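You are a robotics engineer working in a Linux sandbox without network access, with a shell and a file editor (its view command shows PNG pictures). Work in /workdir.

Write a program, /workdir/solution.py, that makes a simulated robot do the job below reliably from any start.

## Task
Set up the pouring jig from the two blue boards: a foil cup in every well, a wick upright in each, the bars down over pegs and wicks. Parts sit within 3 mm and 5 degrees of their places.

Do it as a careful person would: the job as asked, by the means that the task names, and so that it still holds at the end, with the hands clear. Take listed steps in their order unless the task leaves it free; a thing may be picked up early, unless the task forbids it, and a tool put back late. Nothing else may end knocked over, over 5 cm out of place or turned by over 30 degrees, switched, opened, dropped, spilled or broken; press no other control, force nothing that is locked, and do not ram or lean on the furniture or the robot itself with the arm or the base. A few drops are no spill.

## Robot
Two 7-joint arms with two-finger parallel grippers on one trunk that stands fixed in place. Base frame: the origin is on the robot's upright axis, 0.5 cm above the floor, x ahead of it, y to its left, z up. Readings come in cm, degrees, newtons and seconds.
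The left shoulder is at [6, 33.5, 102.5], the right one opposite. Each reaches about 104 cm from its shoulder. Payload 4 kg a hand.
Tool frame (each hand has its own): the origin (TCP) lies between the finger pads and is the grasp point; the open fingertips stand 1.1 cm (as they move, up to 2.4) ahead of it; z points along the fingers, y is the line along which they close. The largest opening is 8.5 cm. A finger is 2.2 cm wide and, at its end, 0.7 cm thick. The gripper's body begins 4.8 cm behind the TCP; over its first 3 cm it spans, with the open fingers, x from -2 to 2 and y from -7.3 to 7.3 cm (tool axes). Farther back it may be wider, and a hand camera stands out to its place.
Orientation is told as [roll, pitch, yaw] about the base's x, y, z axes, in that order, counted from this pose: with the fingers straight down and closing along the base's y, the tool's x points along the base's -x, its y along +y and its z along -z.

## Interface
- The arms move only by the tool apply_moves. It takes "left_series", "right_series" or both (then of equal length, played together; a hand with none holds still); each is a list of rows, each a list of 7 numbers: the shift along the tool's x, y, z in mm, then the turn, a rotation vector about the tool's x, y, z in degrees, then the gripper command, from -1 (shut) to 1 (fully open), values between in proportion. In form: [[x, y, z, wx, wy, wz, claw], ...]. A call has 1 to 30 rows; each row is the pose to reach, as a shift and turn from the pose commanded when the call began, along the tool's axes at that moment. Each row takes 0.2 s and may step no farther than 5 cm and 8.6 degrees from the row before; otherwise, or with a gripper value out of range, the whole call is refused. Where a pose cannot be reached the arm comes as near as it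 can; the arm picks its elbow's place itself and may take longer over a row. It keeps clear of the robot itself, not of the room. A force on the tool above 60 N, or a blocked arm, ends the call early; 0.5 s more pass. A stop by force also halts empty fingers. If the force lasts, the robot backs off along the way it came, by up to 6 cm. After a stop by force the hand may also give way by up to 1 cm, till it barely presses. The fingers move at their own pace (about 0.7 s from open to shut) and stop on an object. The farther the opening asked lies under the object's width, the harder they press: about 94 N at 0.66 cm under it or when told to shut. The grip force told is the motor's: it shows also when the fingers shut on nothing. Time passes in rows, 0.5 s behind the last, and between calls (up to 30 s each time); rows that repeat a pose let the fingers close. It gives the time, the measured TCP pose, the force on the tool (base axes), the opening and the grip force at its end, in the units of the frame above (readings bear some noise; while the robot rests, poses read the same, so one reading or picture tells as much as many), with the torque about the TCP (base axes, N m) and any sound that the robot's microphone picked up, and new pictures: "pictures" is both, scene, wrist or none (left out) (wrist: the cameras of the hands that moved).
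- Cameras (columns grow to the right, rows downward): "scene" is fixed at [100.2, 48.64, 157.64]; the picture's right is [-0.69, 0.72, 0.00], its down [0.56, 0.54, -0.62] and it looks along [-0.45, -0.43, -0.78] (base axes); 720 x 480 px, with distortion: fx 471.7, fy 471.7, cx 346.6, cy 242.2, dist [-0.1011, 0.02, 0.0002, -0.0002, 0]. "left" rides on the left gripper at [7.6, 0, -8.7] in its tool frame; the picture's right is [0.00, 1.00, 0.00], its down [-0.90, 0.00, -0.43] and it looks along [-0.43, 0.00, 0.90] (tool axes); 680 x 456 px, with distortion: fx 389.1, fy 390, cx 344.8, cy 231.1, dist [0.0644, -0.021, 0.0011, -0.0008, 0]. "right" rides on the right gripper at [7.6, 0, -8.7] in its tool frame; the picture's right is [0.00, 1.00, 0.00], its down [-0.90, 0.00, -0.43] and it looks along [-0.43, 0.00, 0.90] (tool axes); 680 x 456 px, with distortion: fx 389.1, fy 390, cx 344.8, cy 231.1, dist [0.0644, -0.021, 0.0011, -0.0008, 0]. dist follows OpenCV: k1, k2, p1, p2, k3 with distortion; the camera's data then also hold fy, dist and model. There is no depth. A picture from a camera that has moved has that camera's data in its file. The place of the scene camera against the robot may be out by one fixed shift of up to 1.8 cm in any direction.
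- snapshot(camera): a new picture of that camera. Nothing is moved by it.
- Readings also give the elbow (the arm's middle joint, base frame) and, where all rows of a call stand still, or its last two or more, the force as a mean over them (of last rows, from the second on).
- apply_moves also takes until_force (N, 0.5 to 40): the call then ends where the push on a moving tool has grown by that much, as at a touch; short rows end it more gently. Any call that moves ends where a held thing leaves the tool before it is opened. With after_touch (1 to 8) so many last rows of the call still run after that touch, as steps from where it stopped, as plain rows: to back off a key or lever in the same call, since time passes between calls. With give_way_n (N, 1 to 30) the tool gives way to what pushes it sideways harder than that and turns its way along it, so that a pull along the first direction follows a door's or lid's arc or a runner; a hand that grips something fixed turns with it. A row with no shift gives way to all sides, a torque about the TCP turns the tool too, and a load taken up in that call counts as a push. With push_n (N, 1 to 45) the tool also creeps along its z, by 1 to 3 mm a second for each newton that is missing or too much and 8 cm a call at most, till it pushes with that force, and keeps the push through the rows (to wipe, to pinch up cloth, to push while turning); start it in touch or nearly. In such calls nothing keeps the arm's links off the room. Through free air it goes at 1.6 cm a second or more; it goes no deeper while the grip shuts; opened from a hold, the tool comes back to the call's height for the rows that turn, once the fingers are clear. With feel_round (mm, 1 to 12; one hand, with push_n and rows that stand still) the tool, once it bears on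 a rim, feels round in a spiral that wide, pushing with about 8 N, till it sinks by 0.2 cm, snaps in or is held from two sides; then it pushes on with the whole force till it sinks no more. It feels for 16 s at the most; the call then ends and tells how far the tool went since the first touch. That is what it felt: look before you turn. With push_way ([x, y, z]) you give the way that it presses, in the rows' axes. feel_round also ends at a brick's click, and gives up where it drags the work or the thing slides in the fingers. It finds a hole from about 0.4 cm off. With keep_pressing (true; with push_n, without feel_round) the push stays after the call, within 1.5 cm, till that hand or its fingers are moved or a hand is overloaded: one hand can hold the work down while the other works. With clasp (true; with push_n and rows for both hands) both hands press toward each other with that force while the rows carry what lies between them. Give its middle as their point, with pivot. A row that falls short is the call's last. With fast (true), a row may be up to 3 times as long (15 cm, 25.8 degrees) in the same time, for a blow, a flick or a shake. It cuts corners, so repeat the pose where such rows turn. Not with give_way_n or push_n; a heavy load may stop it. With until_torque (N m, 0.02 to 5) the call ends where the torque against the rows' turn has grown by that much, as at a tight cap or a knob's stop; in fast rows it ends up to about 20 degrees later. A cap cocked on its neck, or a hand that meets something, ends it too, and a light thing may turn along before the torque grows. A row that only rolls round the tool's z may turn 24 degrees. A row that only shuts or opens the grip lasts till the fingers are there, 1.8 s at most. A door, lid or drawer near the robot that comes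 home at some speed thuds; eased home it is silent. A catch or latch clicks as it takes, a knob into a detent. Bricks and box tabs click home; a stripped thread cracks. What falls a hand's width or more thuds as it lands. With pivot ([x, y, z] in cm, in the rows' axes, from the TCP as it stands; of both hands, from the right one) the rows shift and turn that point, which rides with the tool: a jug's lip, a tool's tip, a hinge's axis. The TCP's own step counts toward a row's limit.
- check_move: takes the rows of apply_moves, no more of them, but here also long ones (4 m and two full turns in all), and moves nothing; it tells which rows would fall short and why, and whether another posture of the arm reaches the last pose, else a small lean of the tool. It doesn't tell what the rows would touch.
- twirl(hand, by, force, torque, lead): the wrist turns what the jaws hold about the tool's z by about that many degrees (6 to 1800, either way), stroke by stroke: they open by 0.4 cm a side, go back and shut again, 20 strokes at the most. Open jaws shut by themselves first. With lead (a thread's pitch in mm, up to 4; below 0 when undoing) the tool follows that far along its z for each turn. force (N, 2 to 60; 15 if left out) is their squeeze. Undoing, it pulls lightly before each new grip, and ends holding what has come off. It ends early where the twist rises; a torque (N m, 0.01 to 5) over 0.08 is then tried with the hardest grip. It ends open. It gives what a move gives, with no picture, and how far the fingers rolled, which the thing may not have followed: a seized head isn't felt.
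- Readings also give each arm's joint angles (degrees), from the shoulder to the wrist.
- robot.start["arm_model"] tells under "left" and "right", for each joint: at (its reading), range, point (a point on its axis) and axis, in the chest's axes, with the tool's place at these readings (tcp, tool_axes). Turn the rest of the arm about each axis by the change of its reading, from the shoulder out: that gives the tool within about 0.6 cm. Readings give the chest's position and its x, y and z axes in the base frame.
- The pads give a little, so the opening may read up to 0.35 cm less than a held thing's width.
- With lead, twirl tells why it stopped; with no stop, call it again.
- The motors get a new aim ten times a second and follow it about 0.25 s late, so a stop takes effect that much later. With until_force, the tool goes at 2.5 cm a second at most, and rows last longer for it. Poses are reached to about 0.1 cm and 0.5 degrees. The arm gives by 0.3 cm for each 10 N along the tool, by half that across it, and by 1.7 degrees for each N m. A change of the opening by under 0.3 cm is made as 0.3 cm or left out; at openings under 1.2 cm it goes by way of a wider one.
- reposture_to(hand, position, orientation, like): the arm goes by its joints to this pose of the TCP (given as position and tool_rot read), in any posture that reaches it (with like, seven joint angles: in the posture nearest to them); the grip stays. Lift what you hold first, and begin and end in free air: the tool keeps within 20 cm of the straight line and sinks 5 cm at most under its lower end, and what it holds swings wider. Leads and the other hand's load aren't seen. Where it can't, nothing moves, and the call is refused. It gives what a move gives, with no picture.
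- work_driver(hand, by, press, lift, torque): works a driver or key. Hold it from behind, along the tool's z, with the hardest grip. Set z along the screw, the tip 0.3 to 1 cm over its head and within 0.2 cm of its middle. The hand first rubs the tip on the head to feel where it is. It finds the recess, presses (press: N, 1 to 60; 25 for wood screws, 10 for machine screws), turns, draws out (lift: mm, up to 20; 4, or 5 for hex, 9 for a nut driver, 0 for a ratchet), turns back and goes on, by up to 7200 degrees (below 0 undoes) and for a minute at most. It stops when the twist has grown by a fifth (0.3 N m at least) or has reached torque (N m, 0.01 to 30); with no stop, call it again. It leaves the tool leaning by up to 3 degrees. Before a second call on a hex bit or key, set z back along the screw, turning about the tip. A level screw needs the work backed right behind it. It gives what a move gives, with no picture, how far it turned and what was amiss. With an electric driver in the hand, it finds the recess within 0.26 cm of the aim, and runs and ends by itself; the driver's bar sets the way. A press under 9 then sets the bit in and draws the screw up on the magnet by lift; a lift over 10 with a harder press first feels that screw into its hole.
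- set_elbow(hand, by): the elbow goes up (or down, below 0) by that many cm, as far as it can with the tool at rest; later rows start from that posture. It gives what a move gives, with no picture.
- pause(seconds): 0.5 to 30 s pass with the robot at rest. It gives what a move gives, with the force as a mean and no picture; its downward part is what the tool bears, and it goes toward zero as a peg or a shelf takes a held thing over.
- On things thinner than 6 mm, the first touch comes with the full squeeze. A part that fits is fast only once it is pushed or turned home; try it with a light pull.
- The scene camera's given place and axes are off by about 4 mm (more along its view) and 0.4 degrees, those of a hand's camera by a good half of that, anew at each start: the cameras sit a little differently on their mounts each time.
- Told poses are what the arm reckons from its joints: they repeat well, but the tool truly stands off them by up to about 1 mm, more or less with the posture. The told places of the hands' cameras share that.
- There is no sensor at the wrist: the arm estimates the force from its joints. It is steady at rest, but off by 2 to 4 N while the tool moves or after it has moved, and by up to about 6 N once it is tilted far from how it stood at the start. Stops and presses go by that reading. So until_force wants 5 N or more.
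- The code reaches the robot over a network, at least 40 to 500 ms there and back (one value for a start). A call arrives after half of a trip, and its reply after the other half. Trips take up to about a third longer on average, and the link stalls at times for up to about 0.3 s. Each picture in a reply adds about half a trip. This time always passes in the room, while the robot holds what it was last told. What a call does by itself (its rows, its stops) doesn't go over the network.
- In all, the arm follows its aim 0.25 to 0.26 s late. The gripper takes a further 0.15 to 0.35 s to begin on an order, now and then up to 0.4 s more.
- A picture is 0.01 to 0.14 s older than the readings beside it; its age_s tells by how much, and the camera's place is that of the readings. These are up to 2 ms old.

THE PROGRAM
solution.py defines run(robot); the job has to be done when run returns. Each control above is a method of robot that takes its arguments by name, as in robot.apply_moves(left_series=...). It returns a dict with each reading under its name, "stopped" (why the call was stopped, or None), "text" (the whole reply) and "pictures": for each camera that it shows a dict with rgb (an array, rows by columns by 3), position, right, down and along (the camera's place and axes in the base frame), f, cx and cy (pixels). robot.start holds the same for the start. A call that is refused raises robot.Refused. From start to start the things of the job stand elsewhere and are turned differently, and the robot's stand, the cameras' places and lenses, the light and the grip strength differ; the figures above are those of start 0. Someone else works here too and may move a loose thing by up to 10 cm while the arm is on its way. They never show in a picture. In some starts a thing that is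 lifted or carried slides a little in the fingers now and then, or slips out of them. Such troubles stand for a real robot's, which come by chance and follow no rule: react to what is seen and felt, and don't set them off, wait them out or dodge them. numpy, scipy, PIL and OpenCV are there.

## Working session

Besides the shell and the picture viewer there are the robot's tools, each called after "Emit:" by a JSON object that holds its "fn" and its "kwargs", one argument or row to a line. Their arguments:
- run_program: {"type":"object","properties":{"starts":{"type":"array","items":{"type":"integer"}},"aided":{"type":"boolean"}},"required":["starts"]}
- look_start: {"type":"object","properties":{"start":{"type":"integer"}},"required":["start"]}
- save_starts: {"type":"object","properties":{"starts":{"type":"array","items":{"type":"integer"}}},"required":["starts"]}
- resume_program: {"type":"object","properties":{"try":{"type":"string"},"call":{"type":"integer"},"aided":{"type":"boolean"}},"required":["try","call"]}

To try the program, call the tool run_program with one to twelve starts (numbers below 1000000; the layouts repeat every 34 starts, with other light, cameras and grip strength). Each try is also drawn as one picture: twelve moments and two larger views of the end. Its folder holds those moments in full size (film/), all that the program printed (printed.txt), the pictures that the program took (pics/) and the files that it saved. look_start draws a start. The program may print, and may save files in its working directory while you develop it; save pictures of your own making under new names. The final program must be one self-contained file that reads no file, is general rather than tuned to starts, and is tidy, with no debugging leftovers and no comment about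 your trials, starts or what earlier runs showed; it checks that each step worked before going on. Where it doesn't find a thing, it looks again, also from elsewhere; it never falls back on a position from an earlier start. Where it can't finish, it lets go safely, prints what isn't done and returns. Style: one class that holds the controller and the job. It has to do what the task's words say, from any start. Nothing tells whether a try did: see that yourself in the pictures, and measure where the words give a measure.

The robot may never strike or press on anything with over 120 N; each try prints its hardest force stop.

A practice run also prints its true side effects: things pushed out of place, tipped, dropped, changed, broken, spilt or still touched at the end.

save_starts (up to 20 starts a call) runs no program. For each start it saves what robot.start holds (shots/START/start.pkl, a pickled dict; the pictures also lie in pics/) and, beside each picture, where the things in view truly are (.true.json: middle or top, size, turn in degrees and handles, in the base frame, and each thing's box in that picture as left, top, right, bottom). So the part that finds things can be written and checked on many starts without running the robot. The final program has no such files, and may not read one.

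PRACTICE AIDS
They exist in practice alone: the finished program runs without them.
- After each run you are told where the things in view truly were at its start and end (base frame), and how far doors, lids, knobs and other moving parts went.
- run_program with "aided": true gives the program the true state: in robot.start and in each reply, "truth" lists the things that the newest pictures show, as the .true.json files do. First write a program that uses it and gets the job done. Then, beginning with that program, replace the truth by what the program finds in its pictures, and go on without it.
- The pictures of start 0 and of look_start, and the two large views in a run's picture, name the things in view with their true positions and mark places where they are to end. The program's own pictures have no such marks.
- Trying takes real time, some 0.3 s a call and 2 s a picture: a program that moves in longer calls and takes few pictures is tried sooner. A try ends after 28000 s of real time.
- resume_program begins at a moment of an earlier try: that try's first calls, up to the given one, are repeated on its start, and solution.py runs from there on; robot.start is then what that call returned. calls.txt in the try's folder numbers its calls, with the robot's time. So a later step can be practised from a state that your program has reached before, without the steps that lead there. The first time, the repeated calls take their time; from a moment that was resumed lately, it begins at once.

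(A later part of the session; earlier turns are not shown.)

Emit:
{"fn": "run_program", "kwargs": {
  "starts": [68,70,71,73,75,76,77,81,135],
  "aided": true
}}

```text
start 68: the program ran to its end; ended at 1006 s after 612 calls; force stops 0; side effects: none; picture: runs/020_start68/film.png
truly, at the start (base frame, cm): pouring jig middle [70.5, 4.2, 78.2], turned -91.0 degrees; pleated foil cup middle [62.7, 37.6, 77.1], turned -91.0 degrees; pleated foil cup middle [59.2, 32.0, 76.9], turned -25.0 degrees; pleated foil cup middle [62.4, 24.0, 77.1], turned -45.0 degrees; pleated foil cup middle [69.3, 37.5, 77.1], turned -22.0 degrees; pleated foil cup middle [69.1, 30.7, 77.1], turned 1.0 degrees; pleated foil cup middle [71.1, 20.7, 77.1], turned -86.0 degrees; pleated foil cup middle [78.1, 36.8, 77.1], turned -74.0 degrees; pleated foil cup middle [78.3, 24.4, 77.1], turned -55.0 degrees; long straight wick middle [59.6, -12.1, 77.2], turned 73.0 degrees; long straight wick middle [78.1, -11.0, 77.2], turned 36.0 degrees; long straight wick middle [68.6, -18.7, 78.0], turned -17.0 degrees; long straight wick middle [77.2, -16.3, 78.0], turned -43.0 degrees; long straight wick middle [76.8, -22.3, 78.0], turned -129.0 degrees; long straight wick middle [58.6, -30.5, 77.2], turned 9.0 degrees; long straight wick middle [59.2, -22.5, 77.2], turned 153.0 degrees
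truly, at the end (base frame, cm): pouring jig middle [69.9, 5.4, 78.2], turned -92.0 degrees; pleated foil cup middle [72.6, 8.4, 79.3], turned -81.0 degrees; pleated foil cup middle [67.0, -3.2, 77.7], turned 94.0 degrees; pleated foil cup middle [72.4, 2.3, 77.7], turned -97.0 degrees; pleated foil cup middle [67.6, 14.3, 77.7], turned -44.0 degrees; pleated foil cup middle [72.5, 8.3, 77.7], turned -19.0 degrees; pleated foil cup middle [72.8, 14.1, 77.7], turned -106.0 degrees; pleated foil cup middle [67.4, 8.4, 77.7], turned 22.0 degrees; pleated foil cup middle [67.2, 2.7, 77.7], turned -77.0 degrees; long straight wick middle [59.6, -12.1, 77.2], turned 73.0 degrees; long straight wick middle [78.1, -11.0, 77.2], turned 36.0 degrees; long straight wick middle [68.6, -18.7, 78.0], turned -17.0 degrees; long straight wick middle [77.2, -16.3, 78.0], turned -43.0 degrees; long straight wick middle [76.8, -22.3, 78.0], turned -129.0 degrees; long straight wick middle [58.6, -30.5, 77.2], turned 9.0 degrees; long straight wick middle [59.2, -22.5, 77.2], turned 153.0 degrees
[300] Looking again: the wick is not in the fingers.
[365] Looking again: a cup does not seem to sit right.
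[542] Looking again: a cup does not seem to sit right.
[612] Not done: 1 of the 8 cups are not in place.
[612] Not done: 8 of the 8 wicks are not in place.
[612] Not done: 4 of the 4 bars are not in place.

start 70: the program ran to its end; ended at 1156 s after 712 calls; force stops 0; side effects: tl cup4 broken; picture: runs/020_start70/film.png
truly, at the start (base frame, cm): pouring jig middle [58.4, 3.5, 78.5], turned -87.0 degrees; pleated foil cup middle [44.4, 37.4, 77.0], turned -131.0 degrees; pleated foil cup middle [48.7, 29.6, 77.3], turned -67.0 degrees; pleated foil cup middle [45.5, 18.9, 77.1], turned -132.0 degrees; pleated foil cup middle [54.7, 40.0, 77.2], turned -31.0 degrees; pleated foil cup middle [58.9, 32.8, 77.3], turned -2.0 degrees; pleated foil cup middle [55.2, 22.8, 77.3], turned 25.0 degrees; pleated foil cup middle [61.3, 40.9, 77.0], turned -19.0 degrees; pleated foil cup middle [65.7, 33.2, 77.1], turned 18.0 degrees; long straight wick middle [63.5, -40.1, 77.5], turned -24.0 degrees; long straight wick middle [49.2, -37.2, 77.5], turned 124.0 degrees; long straight wick middle [51.0, -23.5, 78.3], turned 62.0 degrees; long straight wick middle [57.1, -23.5, 78.3], turned 40.0 degrees; long straight wick middle [60.7, -17.7, 78.3], turned 9.0 degrees; long straight wick middle [48.1, -23.8, 77.5], turned -7.0 degrees; long straight wick middle [67.0, -39.9, 77.5], turned 123.0 degrees
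truly, at the end (base frame, cm): pouring jig middle [58.4, 3.5, 78.5], turned -87.0 degrees; pleated foil cup middle [56.3, -5.3, 77.9], turned 93.0 degrees; pleated foil cup middle [55.7, 6.3, 77.9], turned -145.0 degrees; pleated foil cup middle [60.5, 12.3, 77.9], turned 133.0 degrees; pleated foil cup middle [56.0, 0.5, 77.9], turned -96.0 degrees; pleated foil cup middle [58.9, 32.9, 77.3], turned -1.0 degrees; pleated foil cup middle [61.3, -5.1, 77.9], turned -52.0 degrees; pleated foil cup middle [61.1, 0.7, 77.9], turned -86.0 degrees; pleated foil cup middle [60.9, 6.6, 77.9], turned 8.0 degrees; long straight wick middle [63.5, -40.1, 77.5], turned -24.0 degrees; long straight wick middle [49.2, -37.2, 77.5], turned 124.0 degrees; long straight wick middle [51.0, -23.5, 78.3], turned 62.0 degrees; long straight wick middle [57.1, -23.5, 78.3], turned 40.0 degrees; long straight wick middle [60.7, -17.7, 78.3], turned 9.0 degrees; long straight wick middle [48.1, -23.8, 77.5], turned -7.0 degrees; long straight wick middle [67.0, -39.9, 77.5], turned 123.0 degrees
[105] Looking again: the left hand did not get where it was sent.
[223] Looking again: the fingers found no cup.
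[712] Not done: 1 of the 8 cups are not in place.
[712] Not done: 8 of the 8 wicks are not in place.
[712] Not done: 4 of the 4 bars are not in place.

start 71: the program ran to its end; ended at 14 s after 17 calls; force stops 0; side effects: none; picture: runs/020_start71/film.png
truly, at the start (base frame, cm): pouring jig middle [63.4, 16.6, 78.9], turned -86.0 degrees; pleated foil cup middle [50.3, 51.6, 77.8], turned 21.0 degrees; pleated foil cup middle [53.9, 43.6, 77.8], turned -60.0 degrees; pleated foil cup middle [57.9, 35.0, 77.8], turned -148.0 degrees; pleated foil cup middle [59.6, 51.1, 77.8], turned -14.0 degrees; pleated foil cup middle [60.4, 44.4, 77.8], turned 9.0 degrees; pleated foil cup middle [68.5, 35.9, 77.8], turned 106.0 degrees; pleated foil cup middle [66.6, 48.6, 77.8], turned 55.0 degrees; pleated foil cup middle [67.4, 41.8, 77.8], turned 78.0 degrees; long straight wick middle [72.0, -6.1, 78.7], turned 99.0 degrees; long straight wick middle [58.0, -2.1, 78.7], turned 132.0 degrees; long straight wick middle [73.2, -2.4, 77.9], turned -141.0 degrees; long straight wick middle [61.8, 1.0, 77.9], turned -102.0 degrees; long straight wick middle [54.0, -8.1, 77.9], turned -14.0 degrees; long straight wick middle [54.1, -13.4, 77.9], turned -63.0 degrees; long straight wick middle [67.7, -7.5, 78.7], turned 176.0 degrees
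truly, at the end (base frame, cm): pouring jig middle [63.4, 16.6, 78.9], turned -86.0 degrees; pleated foil cup middle [50.3, 51.6, 77.8], turned 21.0 degrees; pleated foil cup middle [53.9, 43.6, 77.8], turned -60.0 degrees; pleated foil cup middle [57.9, 35.0, 77.8], turned -148.0 degrees; pleated foil cup middle [59.6, 51.1, 77.8], turned -14.0 degrees; pleated foil cup middle [60.4, 44.4, 77.8], turned 9.0 degrees; pleated foil cup middle [68.5, 35.9, 77.8], turned 106.0 degrees; pleated foil cup middle [66.6, 48.6, 77.8], turned 55.0 degrees; pleated foil cup middle [67.4, 41.8, 77.8], turned 78.0 degrees; long straight wick middle [72.0, -6.1, 78.7], turned 99.0 degrees; long straight wick middle [58.0, -2.1, 78.7], turned 132.0 degrees; long straight wick middle [73.2, -2.4, 77.9], turned -141.0 degrees; long straight wick middle [61.8, 1.0, 77.9], turned -102.0 degrees; long straight wick middle [54.0, -8.1, 77.9], turned -14.0 degrees; long straight wick middle [54.1, -13.4, 77.9], turned -63.0 degrees; long straight wick middle [67.7, -7.5, 78.7], turned 176.0 degrees
[11] Giving up: the left hand did not get where it was sent.
Traceback (most recent call last):
  File "solution.py", line 1410, in run
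    try: JigSetter(_Proxy(robot)).run()
         ~~~~~~~~~~~~~~~~~~~~~~~~~~~~^^
  File "solution.py", line 1380, in run
    self.park()
    ~~~~~~~~~^^
  File "solution.py", line 986, in park
    self.travel((shoulder + turn(UP, azimuth) @ [50, 0, 6], tool_axes(azimuth, 5)))
    ~~~~~~~~~~~^^^^^^^^^^^^^^^^^^^^^^^^^^^^^^^^^^^^^^^^^^^^^^^^^^^^^^^^^^^^^^^^^^^^
  File "solution.py", line 972, in travel
    raise RuntimeError(f"the {self.arm.hand} hand did not get where it was sent")
RuntimeError: the left hand did not get where it was sent

start 73: the program ran to its end; ended at 17 s after 17 calls; force stops 0; side effects: none; picture: runs/020_start73/film.png
truly, at the start (base frame, cm): pouring jig middle [57.1, 13.8, 77.9], turned -95.0 degrees; pleated foil cup middle [53.3, 49.2, 76.8], turned -86.0 degrees; pleated foil cup middle [53.8, 42.5, 76.8], turned -63.0 degrees; pleated foil cup middle [54.2, 35.7, 76.8], turned -40.0 degrees; pleated foil cup middle [59.9, 49.7, 76.8], turned -17.0 degrees; pleated foil cup middle [62.4, 43.6, 76.8], turned 116.0 degrees; pleated foil cup middle [63.5, 36.3, 76.8], turned -179.0 degrees; pleated foil cup middle [70.9, 47.0, 76.4], turned -106.0 degrees; pleated foil cup middle [69.4, 39.5, 76.8], turned 97.0 degrees; long straight wick middle [54.4, -22.5, 76.9], turned -91.0 degrees; long straight wick middle [72.4, -1.7, 76.9], turned 10.0 degrees; long straight wick middle [59.0, -30.2, 76.9], turned 15.0 degrees; long straight wick middle [53.5, -3.5, 76.9], turned 171.0 degrees; long straight wick middle [69.1, -10.1, 77.7], turned 135.0 degrees; long straight wick middle [57.4, -12.3, 77.7], turned 172.0 degrees; long straight wick middle [66.9, -5.6, 77.7], turned -116.0 degrees
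truly, at the end (base frame, cm): pouring jig middle [57.1, 13.8, 77.9], turned -95.0 degrees; pleated foil cup middle [53.3, 49.2, 76.8], turned -86.0 degrees; pleated foil cup middle [53.8, 42.5, 76.8], turned -63.0 degrees; pleated foil cup middle [54.2, 35.7, 76.8], turned -40.0 degrees; pleated foil cup middle [59.9, 49.7, 76.8], turned -17.0 degrees; pleated foil cup middle [62.4, 43.6, 76.8], turned 116.0 degrees; pleated foil cup middle [63.5, 36.3, 76.8], turned -179.0 degrees; pleated foil cup middle [70.9, 47.0, 76.4], turned -106.0 degrees; pleated foil cup middle [69.4, 39.5, 76.8], turned 97.0 degrees; long straight wick middle [54.4, -22.5, 76.9], turned -91.0 degrees; long straight wick middle [72.4, -1.7, 76.9], turned 10.0 degrees; long straight wick middle [59.0, -30.2, 76.9], turned 15.0 degrees; long straight wick middle [53.5, -3.5, 76.9], turned 171.0 degrees; long straight wick middle [69.1, -10.1, 77.7], turned 135.0 degrees; long straight wick middle [57.4, -12.3, 77.7], turned 172.0 degrees; long straight wick middle [66.9, -5.6, 77.7], turned -116.0 degrees
[11] Giving up: the left hand did not get where it was sent.
Traceback (most recent call last):
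  File "solution.py", line 1410, in run
    try: JigSetter(_Proxy(robot)).run()
         ~~~~~~~~~~~~~~~~~~~~~~~~~~~~^^
  File "solution.py", line 1380, in run
    self.park()
    ~~~~~~~~~^^
  File "solution.py", line 986, in park
    self.travel((shoulder + turn(UP, azimuth) @ [50, 0, 6], tool_axes(azimuth, 5)))
    ~~~~~~~~~~~^^^^^^^^^^^^^^^^^^^^^^^^^^^^^^^^^^^^^^^^^^^^^^^^^^^^^^^^^^^^^^^^^^^^
  File "solution.py", line 972, in travel
    raise RuntimeError(f"the {self.arm.hand} hand did not get where it was sent")
RuntimeError: the left hand did not get where it was sent

start 75: the program ran to its end; ended at 852 s after 588 calls; force stops 0; side effects: none; picture: runs/020_start75/film.png
truly, at the start (base frame, cm): pouring jig middle [74.7, 11.2, 79.6], turned -86.0 degrees; pleated foil cup middle [60.8, 44.3, 78.4], turned -177.0 degrees; pleated foil cup middle [63.9, 36.8, 78.4], turned -58.0 degrees; pleated foil cup middle [61.9, 27.0, 78.2], turned -66.0 degrees; pleated foil cup middle [67.4, 48.5, 78.2], turned -81.0 degrees; pleated foil cup middle [70.5, 37.9, 78.4], turned 11.0 degrees; pleated foil cup middle [71.5, 31.2, 78.4], turned 34.0 degrees; pleated foil cup middle [74.2, 47.4, 78.4], turned 172.0 degrees; pleated foil cup middle [77.5, 35.6, 78.4], turned 80.0 degrees; long straight wick middle [65.1, -16.0, 77.2], turned -88.0 degrees; long straight wick middle [65.4, -4.7, 78.6], turned 135.0 degrees; long straight wick middle [83.2, -14.9, 79.4], turned -179.0 degrees; long straight wick middle [66.3, -30.1, 78.6], turned 34.0 degrees; long straight wick middle [66.7, -23.3, 78.6], turned -44.0 degrees; long straight wick middle [71.9, -9.3, 79.4], turned -44.0 degrees; long straight wick middle [71.8, -18.8, 79.4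], turned -79.0 degrees
truly, at the end (base frame, cm): pouring jig middle [74.7, 11.2, 79.6], turned -86.0 degrees; pleated foil cup middle [77.6, 8.5, 79.0], turned -173.0 degrees; pleated foil cup middle [76.7, 20.1, 79.0], turned -99.0 degrees; pleated foil cup middle [71.5, 19.7, 79.0], turned 29.0 degrees; pleated foil cup middle [72.0, 14.0, 79.0], turned -136.0 degrees; pleated foil cup middle [77.1, 14.3, 79.0], turned -2.0 degrees; pleated foil cup middle [72.3, 8.2, 79.0], turned 19.0 degrees; pleated foil cup middle [78.0, 2.9, 79.0], turned 137.0 degrees; pleated foil cup middle [72.8, 2.5, 79.0], turned 74.0 degrees; long straight wick middle [71.9, 14.0, 80.2], turned 142.0 degrees; long straight wick middle [71.5, 19.8, 80.2], turned -8.0 degrees; wooden wick bar middle [74.1, 19.9, 80.3], turned 4.0 degrees; wooden wick bar middle [74.9, 8.3, 80.3], turned 4.0 degrees; wooden wick bar middle [75.3, 2.6, 80.3], turned 4.0 degrees; wooden wick bar middle [74.5, 14.2, 80.3], turned 4.0 degrees

start 76: the program ran to its end; ended at 1259 s after 806 calls; force stops 0; side effects: none; picture: runs/020_start76/film.png
truly, at the start (base frame, cm): pouring jig middle [63.1, 6.5, 78.9], turned -90.0 degrees; pleated foil cup middle [57.3, 39.6, 77.7], turned 95.0 degrees; pleated foil cup middle [51.2, 42.8, 77.5], turned 169.0 degrees; pleated foil cup middle [51.5, 21.8, 77.6], turned -159.0 degrees; pleated foil cup middle [65.2, 41.5, 77.7], turned 90.0 degrees; pleated foil cup middle [55.5, 32.4, 77.7], turned 45.0 degrees; pleated foil cup middle [60.6, 25.3, 77.7], turned 25.0 degrees; pleated foil cup middle [67.3, 35.4, 77.7], turned 48.0 degrees; pleated foil cup middle [71.2, 27.3, 77.4], turned -92.0 degrees; long straight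 wick middle [66.5, -15.6, 78.7], turned 163.0 degrees; long straight wick middle [51.7, -17.1, 77.9], turned -71.0 degrees; long straight wick middle [62.1, -11.1, 78.7], turned -90.0 degrees; long straight wick middle [52.0, -9.1, 77.9], turned -93.0 degrees; long straight wick middle [68.5, -19.0, 78.7], turned -10.0 degrees; long straight wick middle [56.7, -14.7, 78.7], turned 36.0 degrees; long straight wick middle [52.1, -33.1, 77.9], turned -88.0 degrees
truly, at the end (base frame, cm): pouring jig middle [63.1, 6.5, 78.9], turned -90.0 degrees; pleated foil cup middle [60.5, -2.2, 78.3], turned 125.0 degrees; pleated foil cup middle [60.6, 9.4, 78.3], turned 78.0 degrees; pleated foil cup middle [60.6, 15.1, 78.3], turned -127.0 degrees; pleated foil cup middle [65.8, 15.2, 78.3], turned 89.0 degrees; pleated foil cup middle [65.8, 3.5, 78.3], turned -35.0 degrees; pleated foil cup middle [65.8, 9.4, 78.3], turned -35.0 degrees; pleated foil cup middle [65.6, -2.2, 78.3], turned -3.0 degrees; pleated foil cup middle [60.5, 3.6, 78.3], turned -82.0 degrees; long straight wick middle [65.7, 3.6, 79.5], turned 164.0 degrees; long straight wick middle [65.7, 15.2, 79.5], turned -110.0 degrees; long straight wick middle [65.7, -2.2, 79.5], turned -85.0 degrees; long straight wick middle [60.4, -2.2, 79.5], turned -80.0 degrees; long straight wick middle [60.6, 15.2, 79.5], turned 19.0 degrees; long straight wick middle [60.6, 9.5, 79.5], turned 65.0 degrees; long straight wick middle [60.5, 3.6, 79.5], turned -82.0 degrees
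[408] Looking again: a wick does not seem to sit right.
[512] Looking again: the right hand did not get where it was sent.
[559] Looking again: the right hand did not get where it was sent.
[606] Looking again: the right hand did not get where it was sent.
[653] Looking again: the right hand did not get where it was sent.
[700] Looking again: the right hand did not get where it was sent.
[747] Looking again: the right hand did not get where it was sent.
[794] Looking again: the right hand did not get where it was sent.
[806] Not done: 4 of the 4 bars are not in place.

start 77: the program ran to its end; ended at 1383 s after 836 calls; force stops 0; side effects: none; picture: runs/020_start77/film.png
truly, at the start (base frame, cm): pouring jig middle [58.3, 1.5, 79.2], turned -85.0 degrees; pleated foil cup middle [43.1, 35.3, 77.8], turned -55.0 degrees; pleated foil cup middle [62.4, 19.3, 78.1], turned -89.0 degrees; pleated foil cup middle [49.1, 20.4, 78.1], turned -36.0 degrees; pleated foil cup middle [53.7, 34.8, 78.1], turned -13.0 degrees; pleated foil cup middle [46.2, 27.2, 78.1], turned -103.0 degrees; pleated foil cup middle [56.4, 18.4, 78.1], turned -142.0 degrees; pleated foil cup middle [60.8, 32.4, 78.1], turned 56.0 degrees; pleated foil cup middle [59.9, 26.1, 78.1], turned 13.0 degrees; long straight wick middle [48.3, -15.8, 78.2], turned -165.0 degrees; long straight wick middle [49.1, -20.4, 78.2], turned 54.0 degrees; long straight wick middle [57.1, -24.7, 79.0], turned -168.0 degrees; long straight wick middle [68.5, -23.1, 78.2], turned 110.0 degrees; long straight wick middle [51.3, -25.3, 79.0], turned -30.0 degrees; long straight wick middle [54.3, -23.3, 79.0], turned 85.0 degrees; long straight wick middle [54.2, -19.6, 79.0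], turned 47.0 degrees
truly, at the end (base frame, cm): pouring jig middle [58.3, 1.5, 79.2], turned -85.0 degrees; pleated foil cup middle [61.6, -7.1, 78.7], turned 141.0 degrees; pleated foil cup middle [55.6, 4.2, 78.7], turned -124.0 degrees; pleated foil cup middle [56.5, -7.4, 78.7], turned -91.0 degrees; pleated foil cup middle [55.1, 10.0, 78.7], turned -90.0 degrees; pleated foil cup middle [56.1, -1.6, 78.7], turned -180.0 degrees; pleated foil cup middle [61.1, -1.2, 78.7], turned 154.0 degrees; pleated foil cup middle [60.2, 10.4, 78.7], turned 20.0 degrees; pleated foil cup middle [60.7, 4.5, 78.7], turned -41.0 degrees; long straight wick middle [56.4, -7.3, 79.8], turned 175.0 degrees; long straight wick middle [61.1, -1.1, 79.8], turned 133.0 degrees; long straight wick middle [60.6, 4.6, 79.8], turned -10.0 degrees; long straight wick middle [61.6, -7.0, 79.8], turned 43.0 degrees; long straight wick middle [55.9, -1.6, 79.8], turned 173.0 degrees; wooden wick bar middle [59.4, -28.3, 78.5], turned 5.0 degrees; wooden wick bar middle [59.6, -31.7, 78.5], turned 4.0 degrees
[527] Looking again: the right hand did not get where it was sent.
[577] Looking again: the right hand did not get where it was sent.
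[626] Looking again: the right hand did not get where it was sent.
[675] Looking again: the right hand did not get where it was sent.
[724] Looking again: the right hand did not get where it was sent.
[775] Looking again: the right hand did not get where it was sent.
[822] Looking again: the right hand did not get where it was sent.
[836] Not done: 4 of the 4 bars are not in place.

start 81: the program ran to its end; ended at 1304 s after 869 calls; force stops 0; side effects: none; picture: runs/020_start81/film.png
truly, at the start (base frame, cm): pouring jig middle [70.6, 18.4, 78.1], turned -86.0 degrees; pleated foil cup middle [57.7, 55.1, 77.0], turned -62.0 degrees; pleated foil cup middle [57.3, 43.7, 77.0], turned 72.0 degrees; pleated foil cup middle [59.2, 35.3, 76.9], turned -13.0 degrees; pleated foil cup middle [64.9, 51.3, 77.0], turned -176.0 degrees; pleated foil cup middle [66.3, 45.6, 77.0], turned 1.0 degrees; pleated foil cup middle [68.3, 37.8, 77.0], turned -40.0 degrees; pleated foil cup middle [76.8, 52.3, 76.7], turned 84.0 degrees; pleated foil cup middle [75.1, 40.0, 77.0], turned -115.0 degrees; long straight wick middle [72.0, -10.6, 77.9], turned -81.0 degrees; long straight wick middle [61.0, 1.7, 77.1], turned 79.0 degrees; long straight wick middle [69.9, 2.4, 77.1], turned -135.0 degrees; long straight wick middle [60.9, -3.2, 77.1], turned -160.0 degrees; long straight wick middle [77.6, -0.8, 77.9], turned -49.0 degrees; long straight wick middle [60.8, -6.4, 77.1], turned 16.0 degrees; long straight wick middle [65.6, 3.1, 77.1], turned 177.0 degrees
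truly, at the end (base frame, cm): pouring jig middle [70.6, 18.4, 78.1], turned -86.0 degrees; pleated foil cup middle [73.8, 9.9, 77.6], turned -59.0 degrees; pleated foil cup middle [73.5, 15.7, 77.6], turned -2.0 degrees; pleated foil cup middle [67.5, 26.9, 77.6], turned 27.0 degrees; pleated foil cup middle [68.6, 9.5, 77.6], turned 149.0 degrees; pleated foil cup middle [73.0, 21.5, 77.6], turned -45.0 degrees; pleated foil cup middle [68.2, 15.4, 77.6], turned -76.0 degrees; pleated foil cup middle [67.8, 21.2, 77.6], turned 43.0 degrees; pleated foil cup middle [72.7, 27.3, 77.6], turned -132.0 degrees; long straight wick middle [67.8, 21.1, 78.7], turned 85.0 degrees; long straight wick middle [68.6, 9.5, 78.7], turned 124.0 degrees; long straight wick middle [73.7, 9.9, 78.7], turned -140.0 degrees; long straight wick middle [67.4, 26.9, 78.7], turned -9.0 degrees; long straight wick middle [68.2, 15.4, 78.7], turned -175.0 degrees; wooden wick bar middle [70.8, 15.5, 78.8], turned 4.0 degrees; wooden wick bar middle [71.2, 9.7, 78.8], turned 4.0 degrees
[223] Looking again: the fingers found no cup.
[506] Looking again: the wick is not in the fingers.
[543] Looking again: the wick is not in the fingers.
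[697] Looking again: a bar is not where it was seen.
[769] Looking again: the bar is not in the fingers.

start 135: the program ran to its end; ended at 1447 s after 837 calls; force stops 0; side effects: none; picture: runs/020_start135/film.png
truly, at the start (base frame, cm): pouring jig middle [68.8, -2.8, 78.4], turned -91.0 degrees; pleated foil cup middle [61.4, 29.9, 77.2], turned -94.0 degrees; pleated foil cup middle [58.4, 23.6, 77.2], turned -140.0 degrees; pleated foil cup middle [60.4, 16.3, 77.2], turned -48.0 degrees; pleated foil cup middle [68.0, 29.4, 77.2], turned -25.0 degrees; pleated foil cup middle [67.5, 22.6, 77.2], turned -2.0 degrees; pleated foil cup middle [67.0, 15.8, 77.2], turned 21.0 degrees; pleated foil cup middle [78.2, 26.4, 77.0], turned 31.0 degrees; pleated foil cup middle [74.7, 16.6, 77.2], turned 79.0 degrees; long straight wick middle [56.8, -39.1, 77.4], turned -146.0 degrees; long straight wick middle [62.4, -22.1, 78.2], turned -16.0 degrees; long straight wick middle [58.7, -28.6, 78.2], turned -153.0 degrees; long straight wick middle [57.4, -46.6, 77.4], turned -114.0 degrees; long straight wick middle [56.8, -22.7, 77.4], turned -118.0 degrees; long straight wick middle [66.1, -17.3, 76.0], turned 24.0 degrees; long straight wick middle [74.9, -17.4, 76.0], turned -155.0 degrees
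truly, at the end (base frame, cm): pouring jig middle [68.8, -2.8, 78.4], turned -91.0 degrees; pleated foil cup middle [66.1, -11.4, 77.8], turned -146.0 degrees; pleated foil cup middle [66.2, -5.7, 77.8], turned 159.0 degrees; pleated foil cup middle [71.2, -11.6, 77.8], turned -103.0 degrees; pleated foil cup middle [71.4, -5.8, 77.8], turned -75.0 degrees; pleated foil cup middle [71.6, 5.9, 77.8], turned -37.0 degrees; pleated foil cup middle [71.5, 0.0, 77.8], turned -10.0 degrees; pleated foil cup middle [66.4, 6.0, 77.8], turned 8.0 degrees; pleated foil cup middle [66.3, 0.2, 77.8], turned 57.0 degrees; long straight wick middle [56.8, -39.1, 77.4], turned -146.0 degrees; long straight wick middle [71.4, 0.0, 79.0], turned 8.0 degrees; long straight wick middle [71.5, 5.9, 79.0], turned -125.0 degrees; long straight wick middle [71.3, -5.7, 79.0], turned -73.0 degrees; long straight wick middle [66.3, 5.9, 79.0], turned -104.0 degrees; long straight wick middle [66.3, 0.2, 79.0], turned 170.0 degrees; long straight wick middle [74.9, -17.4, 76.0], turned -155.0 degrees
[510] Looking again: a wick is not where it was seen.
[564] Looking again: a wick is not where it was seen.
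[618] Looking again: a wick is not where it was seen.
[672] Looking again: a wick is not where it was seen.
[722] Looking again: a wick is not where it was seen.
[803] Looking again: a wick is not where it was seen.
[833] Looking again: a wick is not where it was seen.
[837] Not done: 2 of the 8 wicks are not in place.
[837] Not done: 4 of the 4 bars are not in place.
```

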